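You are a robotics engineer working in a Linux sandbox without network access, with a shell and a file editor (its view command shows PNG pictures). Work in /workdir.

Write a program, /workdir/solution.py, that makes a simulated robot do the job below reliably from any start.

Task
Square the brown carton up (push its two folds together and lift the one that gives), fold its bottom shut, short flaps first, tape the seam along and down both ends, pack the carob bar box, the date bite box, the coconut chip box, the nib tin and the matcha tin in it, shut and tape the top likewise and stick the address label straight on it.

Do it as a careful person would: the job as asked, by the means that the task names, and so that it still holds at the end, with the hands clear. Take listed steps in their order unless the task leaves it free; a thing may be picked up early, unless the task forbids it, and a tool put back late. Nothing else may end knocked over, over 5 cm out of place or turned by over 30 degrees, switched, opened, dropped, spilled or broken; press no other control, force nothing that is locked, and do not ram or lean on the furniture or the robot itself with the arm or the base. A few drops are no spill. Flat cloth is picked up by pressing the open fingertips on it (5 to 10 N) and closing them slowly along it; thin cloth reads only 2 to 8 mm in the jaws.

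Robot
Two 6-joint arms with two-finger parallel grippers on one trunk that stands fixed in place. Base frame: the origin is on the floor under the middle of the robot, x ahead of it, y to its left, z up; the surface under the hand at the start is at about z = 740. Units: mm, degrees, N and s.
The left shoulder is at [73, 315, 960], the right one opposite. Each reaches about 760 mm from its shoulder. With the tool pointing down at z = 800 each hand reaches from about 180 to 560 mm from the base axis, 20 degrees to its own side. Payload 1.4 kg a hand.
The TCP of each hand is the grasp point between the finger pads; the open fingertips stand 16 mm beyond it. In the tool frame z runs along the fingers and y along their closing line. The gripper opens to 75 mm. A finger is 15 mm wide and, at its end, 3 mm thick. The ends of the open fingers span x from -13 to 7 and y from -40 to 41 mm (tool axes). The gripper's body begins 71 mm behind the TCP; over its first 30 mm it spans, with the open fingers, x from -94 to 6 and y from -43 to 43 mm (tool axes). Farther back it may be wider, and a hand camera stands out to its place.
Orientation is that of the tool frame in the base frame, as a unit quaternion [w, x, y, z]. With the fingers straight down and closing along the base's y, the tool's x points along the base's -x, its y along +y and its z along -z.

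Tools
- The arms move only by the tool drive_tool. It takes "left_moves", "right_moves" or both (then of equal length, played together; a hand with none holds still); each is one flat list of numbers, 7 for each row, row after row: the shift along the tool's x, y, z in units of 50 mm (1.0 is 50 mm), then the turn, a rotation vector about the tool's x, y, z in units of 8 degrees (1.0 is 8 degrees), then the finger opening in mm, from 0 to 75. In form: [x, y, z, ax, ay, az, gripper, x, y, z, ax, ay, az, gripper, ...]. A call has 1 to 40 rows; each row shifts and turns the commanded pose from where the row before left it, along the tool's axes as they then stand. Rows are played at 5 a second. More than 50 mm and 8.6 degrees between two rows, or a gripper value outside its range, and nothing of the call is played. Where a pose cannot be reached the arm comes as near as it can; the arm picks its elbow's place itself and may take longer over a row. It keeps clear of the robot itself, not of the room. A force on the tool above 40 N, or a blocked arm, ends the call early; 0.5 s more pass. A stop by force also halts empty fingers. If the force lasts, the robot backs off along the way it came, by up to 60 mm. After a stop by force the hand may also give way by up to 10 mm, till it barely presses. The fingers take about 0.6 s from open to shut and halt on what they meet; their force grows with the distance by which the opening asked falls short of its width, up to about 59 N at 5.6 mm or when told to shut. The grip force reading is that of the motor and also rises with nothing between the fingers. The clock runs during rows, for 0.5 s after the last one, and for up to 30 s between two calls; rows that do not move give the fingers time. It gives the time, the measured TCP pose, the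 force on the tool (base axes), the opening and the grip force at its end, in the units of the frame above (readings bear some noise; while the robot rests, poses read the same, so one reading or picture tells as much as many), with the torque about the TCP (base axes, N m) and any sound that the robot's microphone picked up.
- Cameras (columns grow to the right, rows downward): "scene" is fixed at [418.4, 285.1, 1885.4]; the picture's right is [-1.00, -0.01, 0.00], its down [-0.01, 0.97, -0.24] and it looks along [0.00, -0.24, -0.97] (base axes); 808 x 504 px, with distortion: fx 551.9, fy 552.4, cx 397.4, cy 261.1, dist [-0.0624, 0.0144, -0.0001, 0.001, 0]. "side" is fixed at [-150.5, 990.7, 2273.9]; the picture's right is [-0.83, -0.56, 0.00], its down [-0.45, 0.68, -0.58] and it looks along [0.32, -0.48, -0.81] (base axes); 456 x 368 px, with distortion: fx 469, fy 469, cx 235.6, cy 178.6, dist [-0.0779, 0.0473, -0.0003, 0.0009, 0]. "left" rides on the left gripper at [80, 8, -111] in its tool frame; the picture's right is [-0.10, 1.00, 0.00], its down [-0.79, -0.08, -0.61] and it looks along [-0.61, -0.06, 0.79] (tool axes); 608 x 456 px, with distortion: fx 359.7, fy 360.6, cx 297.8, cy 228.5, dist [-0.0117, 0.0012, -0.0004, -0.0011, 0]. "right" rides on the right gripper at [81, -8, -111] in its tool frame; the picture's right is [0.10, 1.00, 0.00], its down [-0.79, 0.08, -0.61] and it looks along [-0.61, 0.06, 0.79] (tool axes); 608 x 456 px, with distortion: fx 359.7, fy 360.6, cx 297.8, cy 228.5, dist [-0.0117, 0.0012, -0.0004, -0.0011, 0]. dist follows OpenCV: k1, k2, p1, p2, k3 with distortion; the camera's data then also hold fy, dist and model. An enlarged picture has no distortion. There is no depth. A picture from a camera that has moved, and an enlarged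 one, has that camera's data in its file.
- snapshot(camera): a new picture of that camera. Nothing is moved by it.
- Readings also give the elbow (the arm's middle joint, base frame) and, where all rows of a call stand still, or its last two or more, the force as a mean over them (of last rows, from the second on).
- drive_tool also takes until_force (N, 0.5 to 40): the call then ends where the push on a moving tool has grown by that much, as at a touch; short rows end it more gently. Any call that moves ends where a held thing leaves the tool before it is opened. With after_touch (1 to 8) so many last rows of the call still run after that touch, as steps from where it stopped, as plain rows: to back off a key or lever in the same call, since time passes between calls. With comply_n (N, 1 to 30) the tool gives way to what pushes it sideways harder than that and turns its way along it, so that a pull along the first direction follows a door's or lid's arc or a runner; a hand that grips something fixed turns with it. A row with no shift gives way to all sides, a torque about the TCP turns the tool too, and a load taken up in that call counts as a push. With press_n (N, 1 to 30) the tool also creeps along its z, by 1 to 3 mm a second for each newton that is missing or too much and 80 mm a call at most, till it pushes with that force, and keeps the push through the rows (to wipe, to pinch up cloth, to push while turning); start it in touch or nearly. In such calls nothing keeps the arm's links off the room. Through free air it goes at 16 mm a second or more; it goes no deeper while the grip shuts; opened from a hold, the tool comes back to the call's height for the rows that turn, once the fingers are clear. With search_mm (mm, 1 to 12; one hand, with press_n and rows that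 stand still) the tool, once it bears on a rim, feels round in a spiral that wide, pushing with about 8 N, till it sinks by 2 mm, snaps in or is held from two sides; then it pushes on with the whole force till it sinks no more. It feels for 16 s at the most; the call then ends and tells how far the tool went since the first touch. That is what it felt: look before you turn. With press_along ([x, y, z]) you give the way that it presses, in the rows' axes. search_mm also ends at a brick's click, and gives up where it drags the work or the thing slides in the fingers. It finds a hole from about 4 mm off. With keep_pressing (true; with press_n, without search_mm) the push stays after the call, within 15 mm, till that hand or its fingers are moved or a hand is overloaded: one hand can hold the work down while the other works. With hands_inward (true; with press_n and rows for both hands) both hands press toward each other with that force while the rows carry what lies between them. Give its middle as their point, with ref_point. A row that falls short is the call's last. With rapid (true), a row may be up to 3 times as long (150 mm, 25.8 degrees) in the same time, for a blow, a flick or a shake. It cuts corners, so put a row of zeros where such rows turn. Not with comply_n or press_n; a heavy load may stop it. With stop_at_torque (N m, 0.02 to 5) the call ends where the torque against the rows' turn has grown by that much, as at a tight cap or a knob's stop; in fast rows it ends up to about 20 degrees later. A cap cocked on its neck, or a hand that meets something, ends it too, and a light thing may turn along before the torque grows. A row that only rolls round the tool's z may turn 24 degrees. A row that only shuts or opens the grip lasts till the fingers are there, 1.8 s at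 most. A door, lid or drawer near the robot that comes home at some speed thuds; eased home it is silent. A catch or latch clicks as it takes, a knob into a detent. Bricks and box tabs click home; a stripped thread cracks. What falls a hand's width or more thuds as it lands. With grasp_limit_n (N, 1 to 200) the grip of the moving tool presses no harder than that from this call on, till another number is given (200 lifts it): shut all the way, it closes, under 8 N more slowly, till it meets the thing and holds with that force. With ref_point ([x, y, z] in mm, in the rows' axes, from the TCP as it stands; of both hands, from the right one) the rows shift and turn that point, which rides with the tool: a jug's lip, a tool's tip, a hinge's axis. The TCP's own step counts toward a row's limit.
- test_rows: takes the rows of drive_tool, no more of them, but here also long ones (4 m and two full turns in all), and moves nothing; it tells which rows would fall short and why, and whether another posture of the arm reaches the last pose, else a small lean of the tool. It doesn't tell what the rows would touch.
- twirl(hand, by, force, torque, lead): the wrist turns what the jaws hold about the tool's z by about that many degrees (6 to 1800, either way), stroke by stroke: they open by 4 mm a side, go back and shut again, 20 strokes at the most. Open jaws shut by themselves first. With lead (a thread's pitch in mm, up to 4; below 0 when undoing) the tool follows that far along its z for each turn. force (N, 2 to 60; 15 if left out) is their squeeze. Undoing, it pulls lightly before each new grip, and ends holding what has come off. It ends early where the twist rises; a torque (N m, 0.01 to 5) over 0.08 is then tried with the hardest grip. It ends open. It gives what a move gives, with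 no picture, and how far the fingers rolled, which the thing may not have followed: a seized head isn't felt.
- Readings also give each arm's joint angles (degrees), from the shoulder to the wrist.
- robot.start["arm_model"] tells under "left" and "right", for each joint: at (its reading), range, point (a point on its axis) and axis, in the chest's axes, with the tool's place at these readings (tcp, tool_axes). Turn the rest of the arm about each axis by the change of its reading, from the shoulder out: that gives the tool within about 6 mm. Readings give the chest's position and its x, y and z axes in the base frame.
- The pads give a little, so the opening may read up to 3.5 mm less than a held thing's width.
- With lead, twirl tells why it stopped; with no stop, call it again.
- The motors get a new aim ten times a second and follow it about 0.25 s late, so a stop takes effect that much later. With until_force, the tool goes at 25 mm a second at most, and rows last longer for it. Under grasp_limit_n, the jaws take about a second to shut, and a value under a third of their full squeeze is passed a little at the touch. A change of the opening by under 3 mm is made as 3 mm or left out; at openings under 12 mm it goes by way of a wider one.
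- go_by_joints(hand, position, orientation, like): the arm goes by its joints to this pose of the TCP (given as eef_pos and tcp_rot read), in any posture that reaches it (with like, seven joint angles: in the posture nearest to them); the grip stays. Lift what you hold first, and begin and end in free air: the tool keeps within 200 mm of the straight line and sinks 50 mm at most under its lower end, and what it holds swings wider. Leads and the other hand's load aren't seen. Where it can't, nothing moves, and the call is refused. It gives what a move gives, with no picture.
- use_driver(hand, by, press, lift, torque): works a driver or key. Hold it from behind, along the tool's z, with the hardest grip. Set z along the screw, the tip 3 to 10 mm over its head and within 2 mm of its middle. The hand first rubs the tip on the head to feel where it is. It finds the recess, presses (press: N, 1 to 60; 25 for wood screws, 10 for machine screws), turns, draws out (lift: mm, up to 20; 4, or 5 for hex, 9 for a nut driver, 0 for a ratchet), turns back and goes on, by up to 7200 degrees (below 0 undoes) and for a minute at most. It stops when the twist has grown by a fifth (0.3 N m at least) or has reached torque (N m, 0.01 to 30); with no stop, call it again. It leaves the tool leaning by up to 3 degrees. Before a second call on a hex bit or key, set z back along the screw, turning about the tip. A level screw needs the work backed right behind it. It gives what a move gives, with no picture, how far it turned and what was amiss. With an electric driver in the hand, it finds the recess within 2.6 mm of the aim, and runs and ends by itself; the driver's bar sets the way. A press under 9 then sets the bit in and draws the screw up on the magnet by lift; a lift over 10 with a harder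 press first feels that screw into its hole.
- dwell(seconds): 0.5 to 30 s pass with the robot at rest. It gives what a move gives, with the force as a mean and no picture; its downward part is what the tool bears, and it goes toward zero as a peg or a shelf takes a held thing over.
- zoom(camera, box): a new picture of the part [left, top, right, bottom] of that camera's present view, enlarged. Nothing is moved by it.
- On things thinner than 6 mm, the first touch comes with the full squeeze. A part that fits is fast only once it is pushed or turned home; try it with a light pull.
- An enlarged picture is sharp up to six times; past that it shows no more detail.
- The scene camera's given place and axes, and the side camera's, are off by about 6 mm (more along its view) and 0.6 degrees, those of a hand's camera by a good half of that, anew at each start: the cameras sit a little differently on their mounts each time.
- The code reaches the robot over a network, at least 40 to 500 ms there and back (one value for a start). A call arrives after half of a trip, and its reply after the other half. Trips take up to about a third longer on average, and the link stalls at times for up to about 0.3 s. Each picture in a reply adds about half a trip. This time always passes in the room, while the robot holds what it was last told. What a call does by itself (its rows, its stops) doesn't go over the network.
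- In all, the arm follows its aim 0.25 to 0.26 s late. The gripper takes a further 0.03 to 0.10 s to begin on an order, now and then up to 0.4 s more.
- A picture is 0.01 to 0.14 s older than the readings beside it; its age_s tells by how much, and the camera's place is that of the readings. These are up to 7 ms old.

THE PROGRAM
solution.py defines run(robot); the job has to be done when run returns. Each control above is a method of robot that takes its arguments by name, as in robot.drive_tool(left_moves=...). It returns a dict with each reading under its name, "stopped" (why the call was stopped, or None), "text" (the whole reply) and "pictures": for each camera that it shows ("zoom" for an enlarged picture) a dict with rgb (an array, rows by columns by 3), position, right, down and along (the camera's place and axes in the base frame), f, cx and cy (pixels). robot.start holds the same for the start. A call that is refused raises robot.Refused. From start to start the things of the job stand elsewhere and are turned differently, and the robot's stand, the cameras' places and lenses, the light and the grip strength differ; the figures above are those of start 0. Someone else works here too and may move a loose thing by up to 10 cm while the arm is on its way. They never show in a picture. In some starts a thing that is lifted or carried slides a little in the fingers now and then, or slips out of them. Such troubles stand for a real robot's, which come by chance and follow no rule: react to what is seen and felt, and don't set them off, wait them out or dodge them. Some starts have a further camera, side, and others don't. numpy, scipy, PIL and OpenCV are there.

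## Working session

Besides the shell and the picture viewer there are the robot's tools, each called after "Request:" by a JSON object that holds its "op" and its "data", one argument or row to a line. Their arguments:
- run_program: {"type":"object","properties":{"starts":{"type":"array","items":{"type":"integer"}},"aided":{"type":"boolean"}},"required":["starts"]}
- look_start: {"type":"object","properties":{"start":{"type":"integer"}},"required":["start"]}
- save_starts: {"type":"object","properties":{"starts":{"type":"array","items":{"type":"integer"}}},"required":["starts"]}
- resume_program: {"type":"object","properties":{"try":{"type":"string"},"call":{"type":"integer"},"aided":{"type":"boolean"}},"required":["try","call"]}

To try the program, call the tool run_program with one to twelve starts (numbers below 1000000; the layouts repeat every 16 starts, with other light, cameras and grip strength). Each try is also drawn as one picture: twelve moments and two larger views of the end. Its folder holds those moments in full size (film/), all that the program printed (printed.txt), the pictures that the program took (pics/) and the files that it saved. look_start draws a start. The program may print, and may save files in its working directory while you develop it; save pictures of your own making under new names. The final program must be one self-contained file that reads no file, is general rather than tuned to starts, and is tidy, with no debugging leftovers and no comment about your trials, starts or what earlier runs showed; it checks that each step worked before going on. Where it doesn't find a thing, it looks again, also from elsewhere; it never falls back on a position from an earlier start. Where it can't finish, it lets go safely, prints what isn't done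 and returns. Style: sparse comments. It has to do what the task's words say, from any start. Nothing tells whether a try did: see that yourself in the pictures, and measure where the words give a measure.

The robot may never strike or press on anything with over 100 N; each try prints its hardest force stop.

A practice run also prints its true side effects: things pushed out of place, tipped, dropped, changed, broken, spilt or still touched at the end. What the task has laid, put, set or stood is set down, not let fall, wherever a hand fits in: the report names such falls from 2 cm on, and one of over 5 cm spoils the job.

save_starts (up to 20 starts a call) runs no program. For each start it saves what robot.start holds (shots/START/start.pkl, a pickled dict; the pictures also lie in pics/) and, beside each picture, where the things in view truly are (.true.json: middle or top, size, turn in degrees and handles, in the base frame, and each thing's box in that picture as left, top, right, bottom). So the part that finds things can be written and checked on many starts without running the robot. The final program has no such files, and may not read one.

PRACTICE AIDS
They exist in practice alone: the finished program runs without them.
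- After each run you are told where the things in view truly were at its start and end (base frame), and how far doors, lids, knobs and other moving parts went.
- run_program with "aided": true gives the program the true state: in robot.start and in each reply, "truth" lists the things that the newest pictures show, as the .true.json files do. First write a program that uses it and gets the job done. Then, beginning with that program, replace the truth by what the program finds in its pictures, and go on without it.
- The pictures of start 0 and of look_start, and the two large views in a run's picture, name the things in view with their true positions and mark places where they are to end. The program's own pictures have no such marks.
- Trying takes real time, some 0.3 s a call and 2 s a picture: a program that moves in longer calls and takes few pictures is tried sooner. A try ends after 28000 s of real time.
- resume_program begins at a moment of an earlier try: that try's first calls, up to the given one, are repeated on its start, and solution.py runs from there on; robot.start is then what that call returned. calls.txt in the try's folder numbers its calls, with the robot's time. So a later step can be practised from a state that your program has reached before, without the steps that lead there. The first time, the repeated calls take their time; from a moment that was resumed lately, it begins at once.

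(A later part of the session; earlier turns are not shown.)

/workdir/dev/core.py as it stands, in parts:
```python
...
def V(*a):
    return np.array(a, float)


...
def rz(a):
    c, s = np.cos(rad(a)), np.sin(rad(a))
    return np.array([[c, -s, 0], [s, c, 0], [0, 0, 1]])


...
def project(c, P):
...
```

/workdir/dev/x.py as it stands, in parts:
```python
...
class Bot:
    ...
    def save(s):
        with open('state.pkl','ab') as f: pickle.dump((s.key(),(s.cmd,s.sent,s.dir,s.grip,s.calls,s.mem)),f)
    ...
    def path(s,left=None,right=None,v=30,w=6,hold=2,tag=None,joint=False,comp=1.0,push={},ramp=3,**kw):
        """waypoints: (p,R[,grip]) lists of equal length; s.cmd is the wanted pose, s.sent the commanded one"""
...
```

```bash
cd /workdir; cat dev/st.py
```

```text
from x import *
def seq(*L): return {h:[x[h] for x in L] for h in L[0]}
def inward(C,F,down=0): return {h:C@V(0,-s*F,-down) for h,s in SIDE.items()}
FREE={h:V(0,0,0) for h in SIDE}
def ready(b):
    for h,s in SIDE.items(): b.joints(h,V(300,s*330,960),ry(-10)@DOWN)
def tip_of(b,h): p,R=b.pose(h);return p+R@V(0,0,16)
def fold_tips(o,C,gap,z,lean=10):
    return {'left':tip(o+C@V(0,115+gap,z[0]),C@rx(-22)@rz(25)@ry(-10)@DOWN,0),'right':tip(o+C@V(0,-265-gap,z[1]),C@rx(-lean)@rz(-25*(lean<0))@ry(-10)@DOWN,0)}
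def seat(b,o,C,lean=10):
    b.path(**seq(fold_tips(o,C,14,(25,25),lean)),hold=0)
    b.path(**seq(fold_tips(o,C,14,(-4,-4),lean)),v=12)
    return V(*[tip_of(b,h)[2]-740 for h in SIDE])
def square(b,o,yaw,o2):
    C=rz(yaw)
    b.path(**seq(fold_tips(o,C,15,(150,150))),joint=True,hold=0)
    z=seat(b,o,C)
    b.path(**seq(fold_tips(o,C,0,z+1)),v=4,hold=3,ramp=6,push=inward(C,7))
    b.path(**seq(fold_tips(o,C,0,z+14)),v=7,hold=0)
    o,C=o2,rz(0)
    b.path(**seq(fold_tips(o,C,0,z+14),fold_tips(o,C,0,z+3)),v=12,w=3,push=inward(C,7))
    b.path(**seq(fold_tips(o,C,14,z+3)),v=4,push=FREE,ramp=4)
    arc=lambda t:C@V(0,-150*np.cos(rad(t)),150*np.sin(rad(t)))
    def pose(t):
        d=deg(np.arctan2(150*np.sin(rad(t)),220+150*np.cos(rad(t))))
        R=C@rx(-max(8,d-8))@ry(-10-t/9)@DOWN
        return (c+arc(t)+R@V(0,0,np.clip((t-15)*.7,0,20)-16),R)
    def stop(t):
        k=np.clip((t-24)/48,0,1)
        return tip(o+C@V(0,115,z[0]),C@rx(-22-13*k)@rz(25-25*k)@ry(-10)@DOWN)
    F=lambda t,H:H*C@unit(V(0,220+150*np.cos(rad(t)),-150*np.sin(rad(t))))
    def swing(t0,t1,H,hold=0):
        ts=np.linspace(t0,t1,abs(t1-t0)//3+1)[1:]
        b.path(left=[stop(t) for t in ts],right=[pose(t) for t in ts],push={'left':C@V(0,-H*.7,-5),'right':F(t1,H)},hold=hold)
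    for lean,dz in [(-12,5),(-12,4),(10,0),(-12,6),(-12,5),(10,0)]:
        z=seat(b,o,C,lean);z[1]+=dz
        if dz: b.path(**seq(fold_tips(o,C,14,z,lean)),v=3)
        b.path(**seq(fold_tips(o,C,0,z,lean)),v=4,push={'left':C@V(0,-4,-3),'right':C@V(0,3,0)})
        b.path(**seq(fold_tips(o,C,0,z,lean)),hold=3,push={'left':C@V(0,-12,-6),'right':C@V(0,13,0)})
        span=np.linalg.norm(tip_of(b,'left')-tip_of(b,'right'));W=fold_tips(o,C,0,z,lean);opened=False
        if span>352:
            b.path(**seq(fold_tips(o,C,0,z+V(0,8),lean)),v=2,hold=3,ramp=6,push={'left':C@V(0,-30,-13),'right':C@V(0,35,0)},tag='push')
            p,R=W['right'][:2];c=o+C@V(0,-113,z[1]-dz)
            b.go('right',p+C@V(0,3,32),v=3,hold=0)
            swing(15,24,10);swing(24,51,4);swing(51,72,3,2)
            lag=(b.cmd['right'][0]-b.pose('right')[0])@C[:,1];print('try',lean,dz,round(span),'lag',round(lag))
            if lag<32: break
            swing(72,15,3)
        b.path(**seq(fold_tips(o,C,0,z+V(0,2),lean)),v=8,push={'left':C@V(0,-4,-3),'right':C@V(0,3,0)})
        b.path(**seq(fold_tips(o,C,16,z+3,lean)),v=6,push=FREE)
    else: assert 0
    swing(72,114,4);W['left']=stop(114)
    b.shift('right',C@V(0,48,-15),v=6);b.dwell(7)
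    b.state('over');b.angles(cam='scene')
    p,R=b.cmd['right']
    b.path(left=[W['left']],right=[(p+C@V(0,-110,35),R),(p+C@V(0,-210,45),R)],v=12,push=FREE,hold=0)
    b.path(left=[(W['left'][0]+C@V(0,30,20),None),(W['left'][0]+C@V(0,80,150),None)],right=[(p+C@V(0,-220,100),R)])
def clamp(c,C,p,gap,lam=50):
    return {h:tip(c+C@V(0,s*(114+gap),0),C@ry(p)@rx(-s*lam)@DOWN@rz(-90*s),75) for h,s in SIDE.items()}
def carry(b,c,C,p0,c2,C2,p1,clear,F=10):
    b.path(**seq(clamp(c+V(0,0,110),C,p0*.6,35)),joint=True,hold=0)
    assert b.path(**seq(clamp(c,C,p0,22)),tag='pre')
    b.path(**seq(clamp(c,C,p0,-2)),v=5,hold=5,push=inward(C,F),ramp=9,tag='pinch');true_box(b)
    m=(c+c2)/2;m[2]=clear
    b.path(**seq(clamp(c+V(0,0,25),C,p0,-2),clamp(m,C2,(p0+p1)/2,-2)),v=12,w=4,push=inward(C2,F),tag='up');true_box(b);b.view('scene',c,260,f's{b.calls}')
    b.path(**seq(clamp(c2+V(0,0,20),C2,p1,-2)),v=12,w=4,tag='rot');true_box(b);b.view('scene',c,260,f's{b.calls}')
    b.path(**seq(clamp(c2+V(0,0,-5),C2,p1,-2)),v=6,tag='down');true_box(b)
    b.path(**seq(clamp(c2+V(0,0,-5),C2,p1,5)),v=3,hold=3,ramp=5,push=FREE)
    b.path(**seq(clamp(c2,C2,p1*.8,35)),v=10,tag='off');true_box(b)
def seam_yaw(K): return deg(np.arctan2(-K[0,1],K[1,1]))
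ROLLER=V(141.5,-50.5,0)
def gun_axes(psi,g):
    t=rz(psi)@V(1,0,0);return np.column_stack([-UP,-t,np.cross(UP,t)])@rz(-g)
def gun_pose(P,psi,g,grasp):
    A=gun_axes(psi,g);return (np.array(P,float)+A@(grasp[0]-ROLLER),A@grasp[1])
def gun_grasp(d,x=-38,flip=180): return V(x,-17.5,0),ry(d-90)@DOWN@rz(flip)
def gun_true(b,cam='right'):
    b.snap(cam);t=b.truth['red tape gun'];print('    gun',I(t['centre']),t['yaw'],t['tilt'],t['handles'],'old'*(t['seen']<b.calls));return V(*t['centre']),t['yaw']
def at(o,yaw,grasp,dz=0,g=None):
    return (o+rz(yaw)@grasp[0]+UP*dz,rz(yaw)@grasp[1])+(() if g is None else (g,))
def turn_gun(b,o,y0,y1):
    G=gun_grasp(72,-52,0);hub=V(37,8.5,0);o1=o+(rz(y0)-rz(y1))@hub
    b.path(right=[at(o,y0,G,110,60)],joint=True,hold=0)
    b.path(right=[at(o,y0,G,30)],hold=0);b.path(right=[at(o,y0,G,0)],v=10)
    b.go('right',g=0,hold=4,tag='grip')
    b.path(right=[at(o,y0,G,22)],v=6,push={'right':V(0,0,3)},tag='lift');gun_true(b)
    b.path(right=[at(o1,y1,G,22),at(o1,y1,G,0)],v=10,w=5,push={'right':V(0,0,0)},ramp=99,tag='set')
    b.go('right',g=60,hold=3);b.path(right=[at(o1,y1,G,110)],hold=0)
    return o1
def take_gun(b,o,y,G):
    b.path(right=[at(o,y,G,120,60)],joint=True,w=8,hold=0)
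    b.path(right=[at(o,y,G,30)],hold=0);b.path(right=[at(o,y,G,0)],v=10)
    b.go('right',g=0,hold=4,tag='grip')
    b.path(right=[at(o,y,G,30)],v=6,push={'right':V(0,0,4)},tag='lift');gun_true(b)
    b.path(right=[at(o,y,G,150)],hold=0)
def stand(b,c,yaw,c2,yaw2,look=False):
    C,C2=rz(yaw),rz(yaw2);edge=c+C@V(-125.5,0,76)
    A=lambda C,p:C@ry(-p)@DOWN@rz(-90)
    R=A(C,45);u=R[:,2];w=C@unit(V(1,0,1));t=edge+40*u+20*w
    b.path(right=[tip(t-90*u+UP*40,R,75)],joint=True,hold=0)
    b.path(right=[tip(t-60*u,R),tip(t,R)],v=15,tag='in')
    b.path(right=[tip(t+72*w,R)],v=12,hold=0);b.go('right',g=0,hold=3,tag='grip')
    if look:true_box(b);b.view('scene',c,260,'s0')
    H=lambda x,z,C,p:tip(V(*c2[:2],740+z)+C2@V(x,0,0)-35*A(C,p)[:,2],A(C,p))
    b.path(right=[H(-65,245,C2,20)],v=14,w=4,tag='hang')
    if look:true_box(b);b.view('scene',c,260,'s1')
    b.path(right=[H(-75+228*np.sin(rad(a)),228*np.cos(rad(a)),C2,20) for a in(10,20,30,41)],v=12,tag='down');true_box(b)
    if look:b.view('scene',c,260,'s2')
    b.go('right',g=75,hold=3);p,R=b.cmd['right'];b.go('right',p-R[:,2]*75+UP*10,tag='off')
    return true_box(b)
def flap_point(half,s,a,r,off=6):
    """(outward, up) of a point on a flap's outer face"""
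    a=rad(a);return s*(half-r*np.sin(a)+off*np.cos(a)),r*np.cos(a)+off*np.sin(a)
def fold_short(b,c,C,z,top=138):
    o=V(c[0],c[1],z)
    def W(a,out=0,up=0):
        d={}
        for h,s in SIDE.items():
            y,zz=flap_point(110,s,a,52);d[h]=tip(o+C@V(0,y+s*out,zz+up),C@rx(-s*25)@ry(-8)@DOWN@rz(90*s),0)
        return d
    b.path(**seq(W(0,25,70)),joint=True,hold=0)
    b.path(**seq(W(0,20),W(0,6)),v=20,hold=0)
    b.path(**seq(*[W(a) for a in np.linspace(0,top,19)]),v=10,tag='short');b.dwell(5);true_box(b)
    b.path(**seq(W(110),W(80,0,10),W(60,0,80)),v=15);true_box(b)
def fold_long(b,c,C,z):
    o=V(c[0],c[1],z)
    def W(a,out=0,up=0):
        x,zz=flap_point(75,1,a,55-a/7);x+=out;zz+=up
        return {'left':tip(o+C@V(x+4,0,zz),C@rx(-50)@DOWN,0),'right':tip(o+C@V(-x-5,-10,zz),C@ry(-40)@DOWN,75)}
    b.path(**seq(W(0,20,70)),joint=True,hold=0)
    b.path(**seq(W(0,20),W(0,6)),v=20,hold=0,tag='pre')
    b.path(**seq(*[W(a) for a in np.linspace(0,45,9)]),v=10,tag='long');true_box(b);b.view('scene',o,220,'l0')
    b.path(**seq(*[W(a) for a in np.linspace(45,98,9)]),v=10,tag='long');b.dwell(5);true_box(b);b.view('scene',o,220,'l1')
    b.path(**seq(W(60),W(35,10,10),W(20,20,70)),v=15);true_box(b);b.view('scene',o,220,'l2')
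def fold_short(b,c,C,z,top=138):
    o=V(c[0],c[1],z)
    def W(a,out=0,up=0):
        d={};r=min(50/np.cos(rad(a)),64) if a<45 else np.interp(a,[45,80,140],[64,52,50])
        for h,s in SIDE.items():
            y,zz=flap_point(110,s,a,r,5);d[h]=tip(o+C@V(-15,y+s*out,zz+up),C@rx(-s*np.interp(a,[60,110],[24,13]))@ry(-16)@DOWN,0)
        return d
    b.path(**seq(W(0,25,60)),joint=True,hold=0)
    b.path(**seq(W(0,20),W(0,6)),v=20,hold=0)
    b.path(**seq(*[W(a) for a in np.linspace(0,top,19)]),v=10,tag='short');b.dwell(5);true_box(b)
    b.path(**seq(W(110),W(80,0,10),W(60,0,70)),v=15)
def fold_flaps(b,c,C,z,look=False):
    o=V(c[0],c[1],z)
    def W(a,out=0,up=0):
        d={};r=min(50/np.cos(rad(a)),64) if a<45 else np.interp(a,[45,80,112],[64,50,40])
        for h,s in SIDE.items():
            y,zz=flap_point(110,s,a,r,5);d[h]=tip(o+C@V(-25,y+s*out,zz+up),C@rx(-s*np.interp(a,[60,110],[24,38]))@ry(-12)@DOWN,0)
        return d
    def show(n):
        if look: true_box(b);b.view('scene',o,220,n)
    b.path(**seq(W(0,25,55)),joint=True,hold=0)
    b.path(**seq(W(0,20),W(0,6)),v=20,hold=0)
    b.path(**seq(*[W(a) for a in np.linspace(0,114,17)]),v=10,tag='short');b.go('right',push={'right':V(0,0,-6)},hold=8,tag='hold')
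    b.path(left=[W(90)['left'],W(60,0,20)['left'],W(60,10,70)['left']],v=15,hold=0)
    def two(x,zz,t):
        R=C@ry(-t)@rx(-15)@DOWN@rz(90);return tip(o+C@V(x-37.5*np.cos(rad(t)),72,zz-37.5*np.sin(rad(t))),R,75)
    b.path(left=[two(105,125,40),two(105,40,40)],v=15,tag='two');show('l0')
    b.path(left=[two(70,42,40),two(50,38,37),two(42,22,23),two(40,5,10)],v=7,w=3,hold=10,tag='far');show('l1')
    b.path(left=[two(45,30,20),two(55,110,20)],v=15,hold=0)
    far=lambda x,zz:tip(o+C@V(x,35,zz),C@rx(-45)@ry(-10)@DOWN,0)
    b.path(left=[far(40,95),far(36,45),far(32,5)],v=15,hold=0);b.go('left',push={'left':V(0,0,-7)},hold=2,tag='press')
    def near(a,out=0,up=0):
        x,zz=flap_point(75,1,a,min(52/np.cos(rad(a)),62) if a<45 else np.interp(a,[45,90],[62,48]),7);return tip(o+C@V(-x-out,-45,zz+up+3.5),C@rx(20)@ry(-30)@DOWN@rz(-90),0)
    b.path(right=[W(90)['right'],W(70,10,90)['right']],v=15,hold=0,push={'right':V(0,0,0)})
    b.path(right=[near(0,25,55),near(0,20),near(0,6)],v=20,hold=0)
    b.path(right=[near(a) for a in np.linspace(0,96,13)],v=10,hold=12,tag='near');show('l2')
    b.path(right=[near(60),near(35,10,10),near(20,20,70)],left=[far(34,30),far(45,60),far(45,110)],push=FREE,v=15);show('l3')
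def fold_long(b,c,C,z,look=False):
    o=V(c[0],c[1],z)
    def W(a,out=0,up=0):
        x,zz=flap_point(75,1,a,min(54/np.cos(rad(a)),62) if a<45 else np.interp(a,[45,90],[62,46]),6);x+=out;zz+=up
        return {'left':tip(o+C@V(x+6,0,zz),C@rx(-50)@DOWN,0),'right':tip(o+C@V(-x-4,-10,zz),C@ry(-35)@DOWN,75)}
    b.path(**seq(W(0,20,55)),joint=True,hold=0)
    b.path(**seq(W(0,20),W(0,6)),v=20,hold=0,tag='pre')
    b.path(**seq(*[W(a) for a in np.linspace(0,45,9)]),v=10,tag='long',push={'left':C@V(-2,0,-1),'right':C@V(2,0,-1)},ramp=4)
    if look:true_box(b)
    b.path(**seq(*[W(a) for a in np.linspace(45,96,9)]),v=10,tag='long',push={h:V(0,0,-6) for h in SIDE},ramp=8,hold=4);true_box(b)
    if look:b.view('scene',o,220,'l1')
    b.path(**seq(W(70),W(45,10,15),W(20,10,55)),v=15,push=FREE)
def hold_shut(b,c,C,z,y,F=16):
    P=lambda zz:tip(V(c[0],c[1],z+zz)+C@V(0,y,0),C@rx(-35)@DOWN@rz(-90),75)
    b.path(left=[P(90)],joint=True,hold=0);b.path(left=[P(40),P(0)],v=10,hold=0)
    b.go('left',push={'left':V(0,0,-F)},ramp=5,hold=7,tag='shut')
def fold_long(b,c,C,z,look=False):
    o=V(c[0],c[1],z);S={'left':1,'right':-1};Y={'left':0,'right':-10}
    R={'left':C@rx(-50)@DOWN,'right':C@ry(-35)@DOWN};G={'left':0,'right':75}
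    def W(h,a,out=0,up=0):
        x,zz=flap_point(76.7,1,a,np.interp(a,[30,90],[55,50]),9 if h=='left' else 6)
        return tip(o+C@V(S[h]*(x+out),Y[h],zz+up),R[h],G[h])
    b.path(**{h:[W(h,0,20,55)] for h in S},joint=True,hold=0)
    b.path(**{h:[W(h,0,20),W(h,0,0)] for h in S},v=10)
    F={h:3 for h in S};A={h:0 for h in S}
    for i in range(16):
        T={h:min(A[h]+15,96) for h in S}
        b.path(**{h:[W(h,T[h])] for h in S},v=8,hold=2,ramp=2,push={h:C@V(-S[h]*np.cos(rad(T[h]-8)),0,-np.sin(rad(T[h]-8)))*F[h] for h in S})
        o_=''
        for h in S:
            x,_,zz=C.T@(tip_of(b,h)-o);x=76.7-S[h]*x;r=np.hypot(x,zz);a=deg(np.arctan2(x,zz)+np.arcsin(min(1,(9 if h=='left' else 6)/r)))
            o_+=f' | F{F[h]:.0f} a{a:.0f} r{r:.0f}'
            F[h]=np.clip(F[h]+(T[h]-a-3)*.25,2,16);A[h]=a
        if look: b.snap('scene');b.snap('side');print(o_,[b.truth[s+' bottom flap']['now'] for s in('back','front')])
        if min(A.values())>86: break
    if look:true_box(b);b.view('scene',o,220,'l1')
    b.path(**{h:[W(h,70),W(h,45,10,15),W(h,20,10,55)] for h in S},v=15,push=FREE)
def fold_long(b,c,C,z,look=False):
    o=V(c[0],c[1],z);S={'left':1,'right':-1};Y={'left':0,'right':-5};off={'left':9,'right':6}
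    R={'left':C@rx(-50)@DOWN,'right':C@ry(-35)@DOWN};G={'left':0,'right':75}
    rr=lambda a:np.interp(a,[30,90],[58,50])
    def W(h,a,out=0,up=0):
        x,zz=flap_point(76.7,1,a,rr(a),off[h])
        return tip(o+C@V(S[h]*(x+out),Y[h],zz+up),R[h],G[h])
    b.path(**{h:[W(h,0,20,50)] for h in S},joint=True,hold=0)
    b.path(**{h:[W(h,0,20),W(h,0,0)] for h in S},v=10)
    F={h:V(2,0) for h in S};A={h:0 for h in S}
    for i in range(20):
        T=min(min(A.values())+14,96)
        ax=lambda h,a:C@np.column_stack([V(-S[h]*np.cos(rad(a)),0,-np.sin(rad(a))),V(-S[h]*np.sin(rad(a)),0,np.cos(rad(a)))])
        b.path(**{h:[W(h,T)] for h in S},v=8,hold=1,ramp=2,push={h:ax(h,T-6)@F[h] for h in S})
        o_=''
        for h in S:
            x,_,zz=C.T@(tip_of(b,h)-o);x=76.7-S[h]*x;r=np.hypot(x,zz);a=deg(np.arctan2(x,zz)+np.arcsin(min(1,off[h]/r)))
            o_+=f' | F{I(F[h])} a{a:.0f} r{r:.0f}'
            F[h]=np.clip(F[h]+V((T-a-3)*.22,(rr(a)-r)*.2),[1,-5],[18,6]);A[h]=a
        if look: b.snap('scene');b.snap('side');print(o_,[b.truth[s+' bottom flap']['now'] for s in('back','front')],I(b.truth['brown carton']['centre']))
        if min(A.values())>86: break
    if look:true_box(b);b.view('scene',o,220,'l1')
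    b.path(**{h:[W(h,70),W(h,45,10,15),W(h,20,10,55)] for h in S},v=15,push=FREE)
def turn_gun(b,o,y0,o1,y1):
    G=gun_grasp(72,-52,0)
    b.path(right=[at(o,y0,G,110,60)],joint=True,hold=0)
    b.path(right=[at(o,y0,G,30)],hold=0);b.path(right=[at(o,y0,G,0)],v=10)
    b.go('right',g=0,hold=4)
    b.path(right=[at(o,y0,G,22)],v=6,push={'right':V(0,0,3)})
    b.path(right=[at(o1,y1,G,22),at(o1,y1,G,0)],v=10,w=5,push={'right':V(0,0,0)},ramp=99,tag='set')
    b.go('right',g=60,hold=3);b.path(right=[at(o1,y1,G,110)],hold=0)
def shut_pose(c,C,z,y,g=75,tilt=45): return tip(V(c[0],c[1],z)+C@V(0,y,0),C@rx(-tilt)@DOWN@rz(90),g)
def hold_shut(b,c,C,z,y,F=16):
    b.path(left=[shut_pose(c,C,z+85,y)],joint=True,hold=0);b.path(left=[shut_pose(c,C,z+40,y),shut_pose(c,C,z,y)],v=10,hold=0)
    b.go('left',g=55,push={'left':V(0,0,-F)},ramp=5,hold=7,tag='shut')
KP=V(78,80,80,28,11,10)
def pose_error(b,h):
    p,R=b.pose(h);c,C=b.cmd[h];return np.r_[(c-p)/1000,rad(rotvec(C@R.T))]
def trim(b,h,n=None,gain=0.7,rot=True):
    J=np.linalg.inv(jacobian(h,ik(h,*b.cmd[h])[0]));P=np.eye(6)
    if n is not None:P[:3,:3]-=np.outer(n,n)
    if not rot:P[3:,3:]=0
    return b.mem['push'][h]+gain*P@J.T@np.diag(KP)@J@P@pose_error(b,h)
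def settle(b,h,n=None,k=3,tag=None):
    for i in range(k): b.go(h,push={h:trim(b,h,n)},ramp=1,hold=1,tag=tag if i==k-1 else None)
def tapes(b):
    for k,v in b.truth.items():
        if 'tape' in k and 'gun' not in k: print('   ',v)
def trim(b,h,n=None,gain=0.7):
    e=pose_error(b,h)
    if n is not None:e[:3]-=n*(n@e[:3])
    T=b.mem.setdefault('trim',{k:np.zeros(6) for k in SIDE})
    T[h]=np.clip(T[h]+gain*deg(np.linalg.solve(jacobian(h,ik(h,*b.cmd[h])[0]),e)),-10,10)
def untrim(b,h): b.mem.setdefault('trim',{k:np.zeros(6) for k in SIDE})[h]=np.zeros(6)
def settle(b,h,n=None,k=3,tag=None):
    for i in range(k): trim(b,h,n);assert b.go(h,hold=1,tag=tag if i==k-1 else None)
def gun_go(b,L,psi,G,F=V(0,0,0),**kw):
    W=[gun_pose(P,psi,g,G) for P,g in L];arm=(L[-1][0]-W[-1][0])/1000
    return b.path(right=W,push={'right':np.r_[F+V(0,0,4),np.cross(arm,F)]},**kw)
def roller(b,G):
    p,R=b.pose('right');A=R@G[1].T;return p+A@(ROLLER-G[0]),deg(np.arcsin(-A[2,1]))
def gun_runner(b,c,yaw,G,cam='side',spot=(80,890)):
    C=rz(yaw);t=C[:,1];P=lambda y,z:V(c[0],c[1],z)+t*y
    def go(L,F,tag,name=None,**kw):
        gun_go(b,[(P(y,z),g) for y,z,g in L],yaw+90,G,F[0]*t+F[1]*UP,**kw);p,g=roller(b,G);o=f'{tag} #{b.calls} roller '+I(C.T@(p-V(c[0],c[1],0)))+f' g{g:.0f} F'+I(C.T@b.force('right'))+' '+''.join(re.findall('heard: (.*)',b.last['text']))
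        cc,K=true_box(b,False);print(o,'| box',I(C.T@(cc-c)),round(seam_yaw(K)),round(deg(np.arcsin(K[2,1]))))
        if name:b.view(cam,P(*spot),130,name)
    return go
def side_on(n,lam,phi,sign):
    u=turn(n,phi)@-UP;return tool(np.cos(rad(lam))*u+np.sin(rad(lam))*n,sign*np.cross(u,n))
def clamp_plan(path,half,lams=(45,55,65)):
    """path: (point between the tips, seam yaw); best hand attitudes in the box's frame"""
    out={}
    for h,s in SIDE.items():
        best=(-1e9,)
        for lam in lams:
            for phi in range(-75,76,15):
                for sign in(1,-1):
                    R=side_on(V(0,-s,0),lam,phi,sign);m=1e9
                    for c,yaw in path:
                        p,Q=tip(c+rz(yaw)@V(0,s*half,0),rz(yaw)@R);B=placed(hand_balls(),p,Q)[:7+1]
                        m=min(m,ik(h,p,Q)[1],(np.min(B[:,2]-B[:,3])-815),trunk_gap(B))
                    if min(m,30)+lam/10-abs(phi)/30>best[0]: best=(min(m,30)+lam/10-abs(phi)/30,R,lam,phi,sign,round(m))
        out[h]=best[1];print(h,best[2:])
    return out
def clamp_at(A,c,yaw,gap,up=0): return {h:tip(c+rz(yaw)@V(0,s*(113.5+gap),up),rz(yaw)@A[h],0) for h,s in SIDE.items()}
def grab(b,A,c,yaw,F):
    for h in SIDE: untrim(b,h)
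    b.path(**seq(clamp_at(A,c,yaw,45,70)),joint=True,hold=0,push=FREE)
    b.path(**seq(clamp_at(A,c,yaw,20)),v=20,hold=0)
    b.path(**seq(clamp_at(A,c,yaw,-3)),v=5,hold=0)
    b.path(**seq(clamp_at(A,c,yaw,-3)),push=inward(rz(yaw),F),ramp=4,hold=4,tag='clamp')
def let_go(b,A,c,yaw):
    b.path(**seq(clamp_at(A,c,yaw,3)),push=FREE,ramp=4,hold=3)
    b.path(**seq(clamp_at(A,c,yaw,25),clamp_at(A,c,yaw,45,90)),v=15,hold=0)
def move_box(b,c,yaw,c2,yaw2,F=14,lift=0):
    A=clamp_plan([(c,yaw),(c2,yaw2)],118);grab(b,A,c,yaw,F);true_box(b)
    if lift: b.path(**seq(clamp_at(A,c,yaw,-3,lift)),v=6,tag='lift');true_box(b)
    ks=np.linspace(0,1,4)[1:]
    for k in ks: b.path(**seq(clamp_at(A,c+(c2-c)*k,yaw+(yaw2-yaw)*k,-3,lift)),v=10,w=4,push=inward(rz(yaw+(yaw2-yaw)*k),F),ramp=99,hold=0)
    b.path(**seq(clamp_at(A,c2,yaw2,-3)),v=5,tag='there');true_box(b);b.view('scene',c2,300,'m')
    let_go(b,A,c2,yaw2)
ATT=np.array([rz(a)@ry(-t)@DOWN@rz(r) for t in range(0,91,10) for a in range(0,360,15 if t else 360) for r in range(0,360,20)])
def box_gaps(Q,rad_,centre,half):
    d=np.abs(Q-centre)-half
    return np.min(np.linalg.norm(np.maximum(d,0),axis=-1)+np.minimum(d.max(-1),0)-rad_,axis=-1)
def attitude(h,frames,n,solids,lam=30,floor=812,show=True):
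    """tool axes in a local frame for a fingertip at its origin that pushes along n, clear of solids (centre, half sizes)"""
    B=hand_balls();B=B[B[:,2]<-5];Q=np.einsum('nij,kj->nki',ATT,B[:,:3]-V(0,0,16))
    clear=np.min([box_gaps(Q,B[:,3],*s) for s in solids],0);slope=deg(np.arcsin(np.clip(ATT[:,:,2]@n,-1,1)))
    low=np.min((Q[...,2]-B[:,3])[:,B[:,2]<-60],1)+min(f[0][2] for f in frames)-floor
    best=(-1e9,)
    for i in np.flatnonzero((clear>4)&(slope>lam)&(low>0)):
        s=min(clear[i],14)+min(slope[i],55)/4;m=25
        for o,C in frames:
            m=min(m,ik(h,*tip(o,C@ATT[i]))[1])
            if s+m<best[0]: break
        else: best=(s+m,ATT[i],m,clear[i],slope[i])
    if show:print(h,I(best[2:]),'z',I(best[1][:,2]*100),'x',I(best[1][:,0]*100))
    return best[1],best[2]
def trim(b,h,n=None,gain=0.7,arm=V(0,0,0)):
    e=pose_error(b,h)
    if n is not None:e[:3]-=n*(n@(e[:3]+np.cross(e[3:],arm/1000)))
    T=b.mem.setdefault('trim',{k:np.zeros(6) for k in SIDE})
    T[h]=np.clip(T[h]+gain*deg(np.linalg.solve(jacobian(h,ik(h,*b.cmd[h])[0]),e)),-8,8)
def hold_shut(b,c,C,z,y,F=16):
    untrim(b,'left')
    b.path(left=[shut_pose(c,C,z+85,y)],joint=True,hold=0,push={'left':V(0,0,0)});b.path(left=[shut_pose(c,C,z+50,y)],v=15);settle(b,'left',None,1)
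    for dz,f in((35,0),(20,.2),(8,.45),(0,.75),(0,1)):
        b.path(left=[shut_pose(c,C,z+dz,y)],v=10,hold=1,push={'left':V(0,0,-F*f)},ramp=2);trim(b,'left',UP,.5)
    b.go('left',g=60,hold=3,tag='shut')
def tape(b,c,yaw,top,G,look=False):
    C=rz(yaw);t=C[:,1];psi=yaw+90;P=lambda y,z:V(c[0],c[1],top+z)+t*y
    def go(L,F,tag=None,n=None,name=None,gain=.6,**kw):
        assert gun_go(b,[(P(y,z),g) for y,z,g in L],psi,G,F[0]*t+F[1]*UP,**kw);p,g=roller(b,G);p=C.T@(p-P(0,0));snd=''.join(re.findall('heard: (.*)',b.last['text']))
        if gain:trim(b,'right',n,gain,P(*L[-1][:2])-b.cmd['right'][0])
        if tag and look: cc,K=true_box(b,False);print(f'{tag} #{b.calls} roller {I(p)} g{g:.0f} {snd} | box',I(C.T@(cc-c)),round(seam_yaw(K)))
        if name and look:b.view('side',P(0,0),200,name)
        return p
    go([(-170,40,10)],(0,0),joint=True);go([(-145,-60,12)],(0,0),'near',v=15);go([(-135,-60,12)],(0,0))
    p=go([(-120,-60,12)],(3,0),'touch',t,v=4,hold=3);y0=p[1]
    go([(y0,-60,12)],(8,0),'press',t);go([(y0,-35,12)],(8,0),'up',t,v=5)
    p=go([(y0,-9,12)],(8,0),'up',t,v=5,name='t0');y0=p[1]
    go([(y0-2,-9,12)],(0,0),gain=0,hold=1)
    go([(y0-2,8,12),(y0+5,17,12),(y0+20,17,12)],(0,0),'round',v=5)
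    p=go([(y0+20,9,12)],(0,-3),'touch',UP,v=4,hold=3);z0=p[2]
    go([(y0+20,z0,12)],(0,-7),'press',UP)
    for y,g in((-70,5),(-40,-2),(-15,-10)): go([(y,z0,g)],(0,-7),'top',UP,v=6,w=3)
    untrim(b,'left');b.go('left',push={'left':V(0,0,0)},hold=2);b.shift('left',t*10+UP*25,v=10,hold=0)
    H=lambda x,y,z:tip(P(y,z)+C[:,0]*x,C@rz(-145)@ry(-45)@DOWN,0)
    b.path(left=[H(60,60,25),H(58,20,20),H(58,20,-2)],v=10,w=6);b.go('left',push={'left':V(0,0,-20)},ramp=4,hold=4,tag='hold')
    for y,g in((15,-20),(45,-35),(75,-50),(y0+228,-57)): p=go([(y,z0,g)],(0,-7),'top',UP,v=6,w=3)
    y1=y0+251+2;z0=p[2]
    go([(y0+228,z0+2,-57)],(0,0),gain=0,hold=1)
    go([(y1-5,z0+3,-57),(y1+7,z0-8,-57),(y1+7,z0-22,-57)],(0,0),'round',v=5,name='t1')
    p=go([(y1-4,z0-22,-57)],(-3,0),'touch',t,v=4,hold=3);y1=p[1]
    go([(y1,z0-22,-57)],(-8,0),'press',t)
    for z in(-45,-70):go([(y1,z0+z,-57)],(-8,0),'down',t,v=5)
    go([(y1+2,z0-70,-57)],(0,0),gain=0,hold=1,name='t2');go([(y1+45,z0-60,-50)],(0,0),'cut',v=6)
    go([(y1+45,z0+10,-30)],(0,0),'off',name='t3')
    b.go('left',push={'left':V(0,0,0)},hold=2);b.shift('left',C[:,0]*40+UP*50,hold=0)
def tape(b,c,yaw,top,G,look=False,N=8,D=20):
    C=rz(yaw);t=C[:,1];psi=yaw+90;P=lambda y,z:V(c[0],c[1],top+z)+t*y;hold=[D]
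    def go(L,F,tag=None,n=None,name=None,gain=.5,back=0,**kw):
        W=[gun_pose(P(y,z),psi,g,G) for y,z,g in L];arm=P(*L[-1][:2])-W[-1][0];F=F[0]*t+F[1]*UP
        assert b.path(right=W,left=[(None,None)],push={'right':np.r_[F+V(0,0,4),np.cross(arm/1000,F)],'left':-back*t-hold[0]*UP},**kw)
        p,g=roller(b,G);p=C.T@(p-P(0,0));snd=''.join(re.findall('heard: (.*)',b.last['text']))
        if gain:trim(b,'right',n,gain,arm)
        if tag and look: cc,K=true_box(b,False);print(f'{tag} #{b.calls} roller {I(p)} g{g:.0f} {snd} | box',I(C.T@(cc-c)),round(seam_yaw(K)),'L',I(C.T@(tip_of(b,'left')-P(0,0))))
        if name and look:b.view('side',P(0,0),200,name)
        return p
    go([(-160,40,10)],(0,0),joint=True);go([(-145,-60,10)],(0,0),v=15);go([(-135,-60,10)],(0,0),'near');free=b.mem['trim']['right'].copy()
    p=go([(-120,-60,10)],(3,0),'touch',t,v=4,hold=3,back=2);y0=p[1]
    go([(y0,-60,10)],(N,0),'press',t,back=N-2);go([(y0,-35,10)],(N,0),'up',t,v=5,back=N-2)
    p=go([(y0,-12,10)],(N,0),'up',t,v=5,back=N-2,name='t0');y0=p[1];b.mem['trim']['right']=free.copy()
    p=go([(y0,0,10),(y0+2,8,10),(y0+8,14,10),(y0+20,15,10)],(1.5,0),'round',v=4,gain=0,ramp=4)
    assert p[1]>y0+14
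    p=go([(y0+34,10,10)],(2,-N+1),'press',UP,v=3,ramp=3);z0=p[2];assert z0>3
    for y,g in((-65,4),(-40,-3),(-15,-10)): p=go([(y,z0,g)],(1,-N+1),'top',UP,v=6,w=3);assert p[2]>z0-8
    untrim(b,'left');b.go('left',push={'left':V(0,0,0)},hold=2);b.shift('left',t*10+UP*25,v=10,hold=0)
    H=lambda x,y,z:tip(P(y,z)+C[:,0]*x,C@rz(-145)@ry(-45)@DOWN,0)
    b.path(left=[H(60,60,25),H(56,20,20)],v=10,w=6);settle(b,'left',None,1);b.path(left=[H(56,20,-2)],v=6);b.go('left',push={'left':V(0,0,-D)},ramp=4,hold=4,tag='hold')
    for y,g in((15,-20),(45,-35),(75,-50),(y0+226,-57)): p=go([(y,z0,g)],(0,-N+1),'top',UP,v=6,w=3)
    y1=y0+251+2;z0=p[2]
    go([(y0+230,z0,-57)],(0,0),gain=0,hold=1)
    go([(y1-5,z0+2,-57),(y1+7,z0-8,-57),(y1+7,z0-22,-57)],(0,0),'round',v=5,name='t1')
    p=go([(y1-4,z0-22,-57)],(-3,0),'touch',t,v=4,hold=3,back=-2);y1=p[1];assert p[2]<z0-14
    go([(y1,z0-28,-57)],(-N,-1),'press',t,back=2-N,v=2)
    for z in(-50,-72):go([(y1,z0+z,-57)],(-N,0),'down',t,v=5,back=2-N)
    go([(y1+2,z0-72,-57)],(0,0),gain=0,hold=1,name='t2');go([(y1+45,z0-62,-50)],(0,0),'cut',v=6)
    go([(y1+45,z0+10,-30)],(0,0),'off',name='t3')
    untrim(b,'left');b.go('left',push={'left':V(0,0,0)},hold=2);b.shift('left',C[:,0]*40+UP*50,hold=0)
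```

```bash
cd /workdir; cat mont.py p.sh; ls runs/056_start9 runs/056_start9/film | head -50; cat runs/056_start9/printed.txt
```

```text
import sys,glob,os
from PIL import Image,ImageDraw
# mont.py cols width names...   (names relative to the newest run unless they hold a slash)
run=os.environ.get('RUN') or sorted(glob.glob('/workdir/runs/*'))[-1]
cols,w=int(sys.argv[1]),int(sys.argv[2]);fs=[]
for n in sys.argv[3:]:
    fs+=sorted(glob.glob(n if '/' in n else f'{run}/{n}.png'))
ims=[Image.open(f).convert('RGB') for f in fs]
ims=[i.resize((w,round(i.height*w/i.width)),Image.LANCZOS) for i in ims]
h=max(i.height for i in ims);rows=-(-len(ims)//cols)
W=Image.new('RGB',(cols*w,rows*h))
for k,(i,f) in enumerate(zip(ims,fs)):
    W.paste(i,((k%cols)*w,(k//cols)*h));ImageDraw.Draw(W).text(((k%cols)*w+3,(k//cols)*h+2),os.path.basename(f)[:-4],fill=(255,255,0),stroke_width=1,stroke_fill=(0,0,0))
W.save('/workdir/pics/m.png');print(run,W.size)
cat $(ls -d /workdir/runs/* | tail -1)/printed.txt | cut -c1-${1:-330}
runs/056_start9:
calls.txt
film
film.png
pics
printed.txt
solution.py
state.pkl
t0.pkl
t0.png
t1.pkl
t1.png
t2.pkl
t2.png
t3.pkl
t3.png
t4.pkl
t4.png
t5.pkl
t5.png

runs/056_start9/film:
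00_170s.png
01_200s.png
02_216s.png
03_230s.png
04_239s.png
05_244s.png
06_263s.png
07_267s.png
08_279s.png
09_286s.png
10_292s.png
11_297s.png
resumed at 157 err 0.5
    box 473,-19,865 seam 60 roll 0 top [  -1    0 -100] n 9 bb90 fb90 lb90 rb91 lt1 lw89 rw89
  !! reach right -2.8 [ 662.5 -132.3 1127.8] [ 2.9 58.8 15.2 34.4 32.9 -5.4]
near #164 roller 0,-132,-62 g11  | box 0,0,0 59 L -1,42,4
touch #167 roller 1,-121,-60 g10  | box 0,0,0 59 L 0,41,4
press #170 roller 4,-116,-58 g11  | box 0,0,0 59 L 0,38,5
up #173 roller 5,-99,-38 g13 rip | box 2,17,0 61 L 0,38,5
up #176 roller 4,-99,-4 g11 rip | box 2,17,0 61 L 0,38,5
round #181 roller -2,-60,15 g13  | box 2,17,0 61 L -1,40,2
press #184 roller 1,-53,12 g12 rip | box 2,17,0 61 L -1,40,2
top #187 roller 1,-55,12 g6  | box 2,17,0 61 L -1,40,2
top #190 roller 1,-48,12 g-4 rip | box 2,17,0 61 L -1,40,2
top #193 roller 2,-18,13 g-10 rip | box 2,17,0 61 L -1,40,2
[hold] #199 | l 480,52,928 e-4,1,0 r2 F-4,4,24 w0
top #202 roller -2,7,12 g-21 rip, rip | box -3,17,0 61 L 55,24,-2
top #205 roller -1,47,11 g-34 rip, rip | box -3,17,0 61 L 55,24,-2
top #208 roller 0,77,9 g-49 rip | box -3,17,0 61 L 55,24,-2
top #211 roller -1,127,9 g-56 rip, rip | box -3,17,0 61 L 55,24,-2
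round #215 roller -1,162,-10 g-58  | box -3,17,0 61 L 55,24,-2
touch #219 roller -5,143,-12 g-59  | box -3,16,0 62 L 54,23,-2
press #222 roller -3,133,-16 g-58 rip | box -3,8,0 63 L 53,6,1
down #225 roller 1,133,-30 g-58 rip | box -2,8,0 63 L 53,6,1
down #228 roller 2,133,-58 g-58  | box -2,8,0 63 L 52,6,1
cut #233 roller 2,186,-61 g-49  | box -2,8,0 63 L 55,-6,3
off #236 roller -5,186,13 g-30  | box -2,8,0 63 L 54,-6,3
```

View /workdir/pics/top.png

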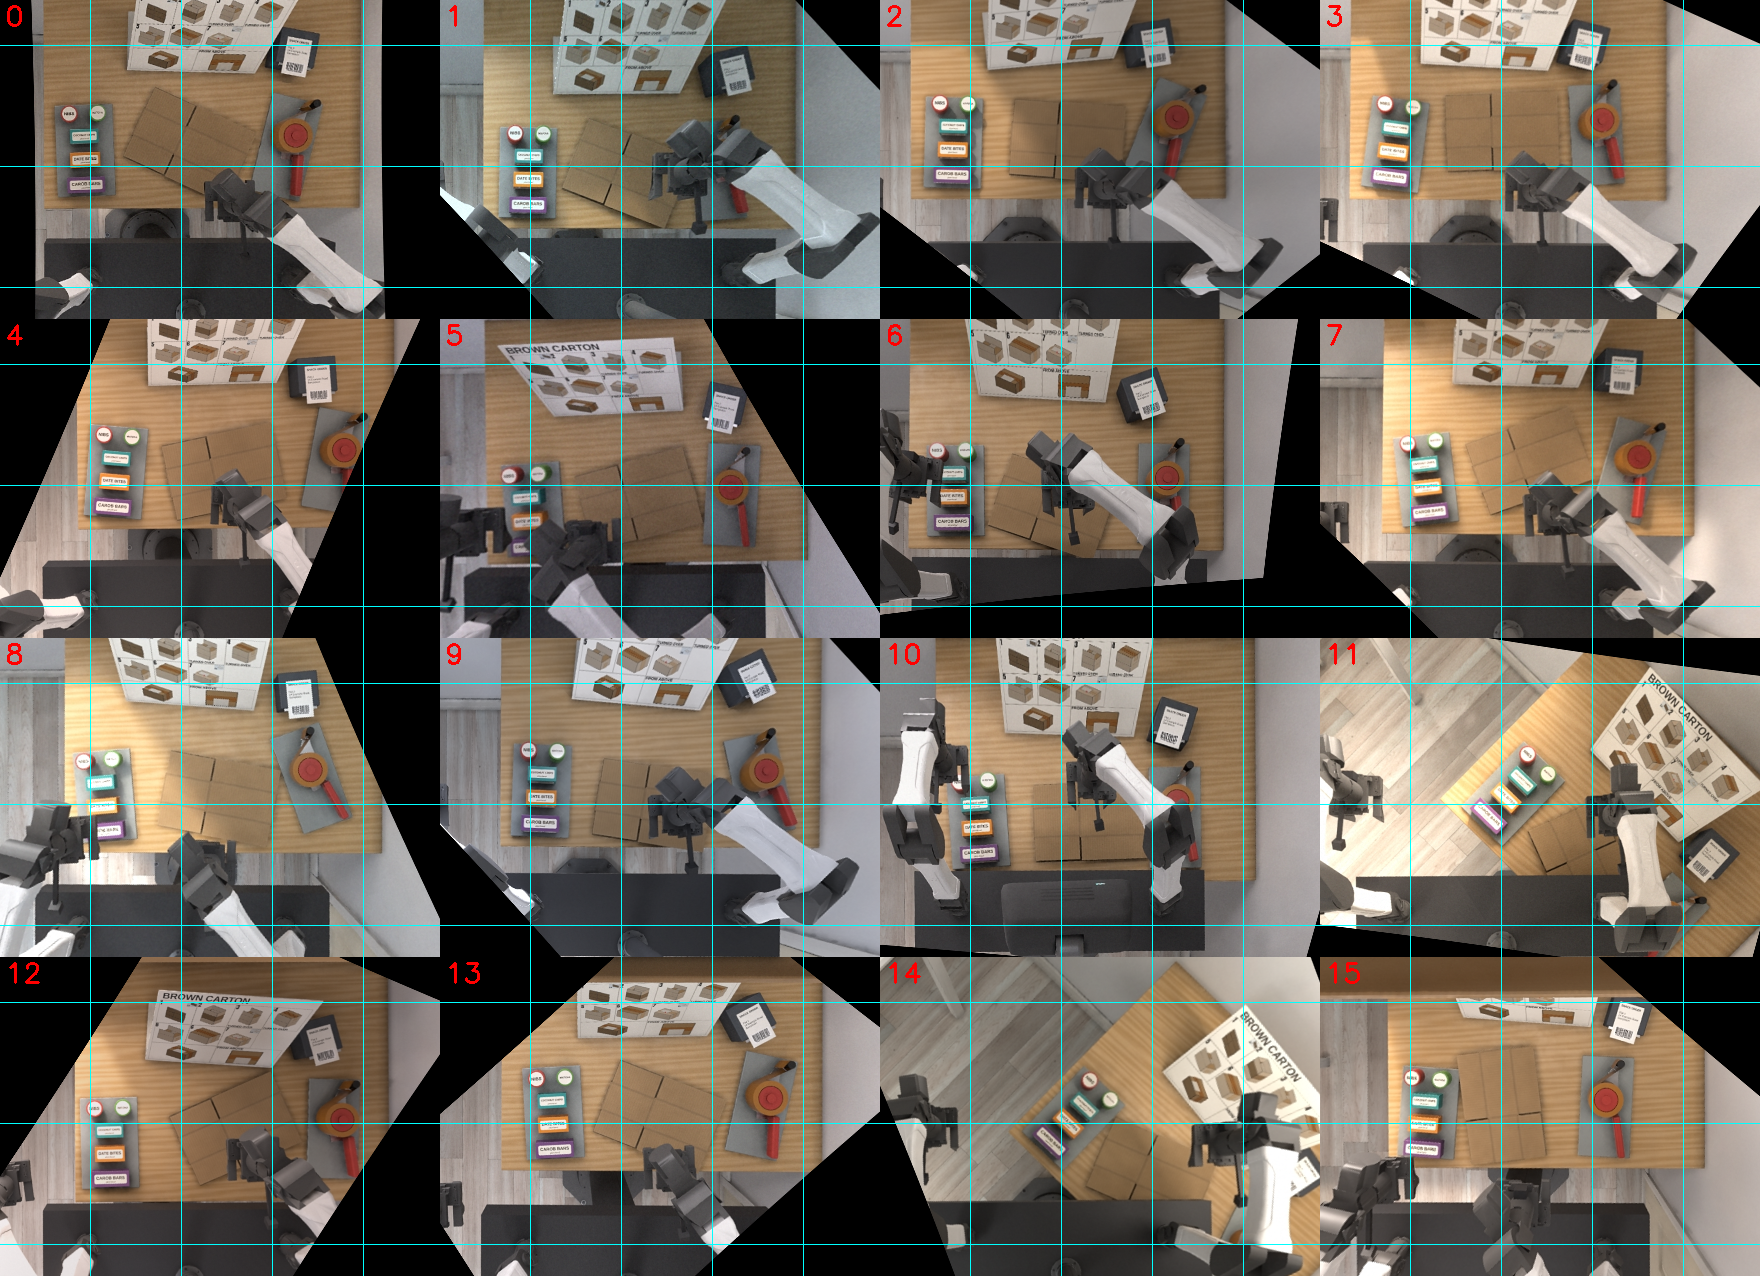

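```bash
cd /workdir; python mont.py 3 420 t2 t3 t5; ls runs/007_start9/*.png; cat runs/051_start9/printed.txt | tail -12 | cut -c1-150; cat runs/052_start9/printed.txt | tail -12| cut -c1-150
```

```text
/workdir/runs/056_start9 (1260, 344)
runs/007_start9/c0left.png
runs/007_start9/c0right.png
runs/007_start9/c10left.png
runs/007_start9/c10right.png
runs/007_start9/c11left.png
runs/007_start9/c11right.png
runs/007_start9/c12left.png
runs/007_start9/c12right.png
runs/007_start9/c13left.png
runs/007_start9/c13right.png
runs/007_start9/c1left.png
runs/007_start9/c1right.png
runs/007_start9/c2left.png
runs/007_start9/c2right.png
runs/007_start9/c3left.png
runs/007_start9/c3right.png
runs/007_start9/c4left.png
runs/007_start9/c4right.png
runs/007_start9/c5left.png
runs/007_start9/c5right.png
runs/007_start9/c6left.png
runs/007_start9/c6right.png
runs/007_start9/c7left.png
runs/007_start9/c7right.png
runs/007_start9/c8left.png
runs/007_start9/c8right.png
runs/007_start9/c9left.png
runs/007_start9/c9right.png
runs/007_start9/film.png
resumed at 162 err 0.4
e0 roller 3,128,910 g-51 F-4,-9,-5 rip | box 0,-3,1 14 0
e1 roller 7,144,906 g-52 F-5,-13,-6  | box 0,-3,1 14 0
e2 roller 6,148,902 g-55 F-5,-14,-5  | box 0,-3,1 14 0
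d0 roller 6,147,898 g-55 F0,1,-1  | box 0,-3,1 14 0
d1 roller 5,145,877 g-55 F0,1,-1  | box 0,-3,1 14 0
d2 roller 4,140,853 g-55 F0,1,-1  | box 0,-3,1 14 0
c1 roller 6,145,854 g-41 F4,10,-5  | box 0,-3,1 14 0
c2 roller 7,149,859 g-26 F4,8,-4  | box 1,-3,0 15 1
c3 roller 4,152,851 g-17 F4,8,-3  | box 1,-16,0 15 1
off roller 4,172,850 g-17 F-4,-9,-5 snap | box 1,-16,0 15 1
resumed at 162 err 0.4
e0 #163 roller 4,130,909 g-50 F-4,-10,-4 rip | box 0,-1,1 14 0
d0 #166 roller 4,121,901 g-57 F-5,-12,-5  | box 0,-10,1 14 0
d1 #169 roller 3,119,884 g-57 F0,1,-1  | box -1,-11,1 14 0
d2 #174 roller 3,112,864 g-58 F4,10,-5  | box -1,-17,1 15 0
d3 #177 roller 1,98,833 g-57 F4,10,-6  | box -1,-31,1 15 0
o #181 roller 4,154,832 g-55 F-5,-13,-3 snap | box -1,-31,1 15 0
c1 #185 roller 5,156,836 g-36 F3,9,-5  | box -1,-31,1 15 0
c2 #188 roller 5,177,835 g-36 F-4,-11,-5  | box -1,-31,1 15 0
c3 #192 roller 5,197,840 g-22 F4,9,-4  | box -1,-31,1 15 0
off #196 roller 4,234,839 g-22 F-5,-12,-6  | box -1,-31,1 15 0
```

View /workdir/pics/m.png

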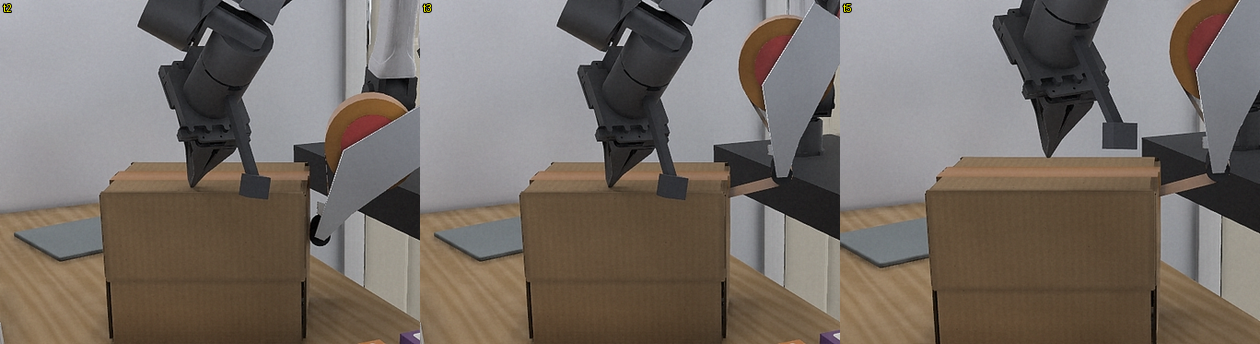

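```bash
cd /workdir; cat > /tmp/g.py <<'E'
import sys,pickle,glob;sys.path.insert(0,'/workdir/dev')
from core import *
from PIL import Image
o=V(451,-451,777);best=[]
for f in glob.glob('runs/007_start9/c*right.pkl'):
    p,T,L=pickle.load(open(f,'rb'))
    if 'red tape gun' not in T: continue
    t=T['red tape gun'];P=V(*t['centre'])+rz(t['yaw'])@V(110,-20,0)
    uv=project(p,P);d=(P-p['position'])@p['along']
    if d>0 and 40<uv[0]<568 and 40<uv[1]<416: best.append((d,f,uv))
best.sort(key=lambda x:x[0]);print(best,t)
ims=[]
for d,f,uv in best[:2]:
    p,T,L=pickle.load(open(f,'rb'));t=T['red tape gun']
    xs,ys=np.meshgrid(np.arange(-20,180,.5),np.arange(90,-90,-.5))
    P=V(*t['centre'])+np.stack([xs,ys,0*xs],-1)@rz(t['yaw']).T
    uv=project(p,P).astype(np.float32);ims.append(cv2.remap(p['rgb'],uv[...,0],uv[...,1],cv2.INTER_CUBIC))
Image.fromarray(np.hstack(ims)).save('pics/m.png')
E
python /tmp/g.py
```

```text
[(np.float64(289.1178922275655), 'runs/007_start9/c3right.pkl', array([159.15552321, 131.29204701])), (np.float64(315.6334787651686), 'runs/007_start9/c2right.pkl', array([ 65.90498638, 114.00297259])), (np.float64(452.71101172341025), 'runs/007_start9/c12right.pkl', array([176.35167343, 244.32400711]))] {'name': 'red tape gun', 'centre': [451.0, -451.0, 777.0], 'size': [307.0, 125.0, 58.0], 'yaw': 23.0, 'tilt': 0, 'foot_top_z': [748.0, 806.0], 'handles': [[372.0, -503.0, 777.0]]}
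```

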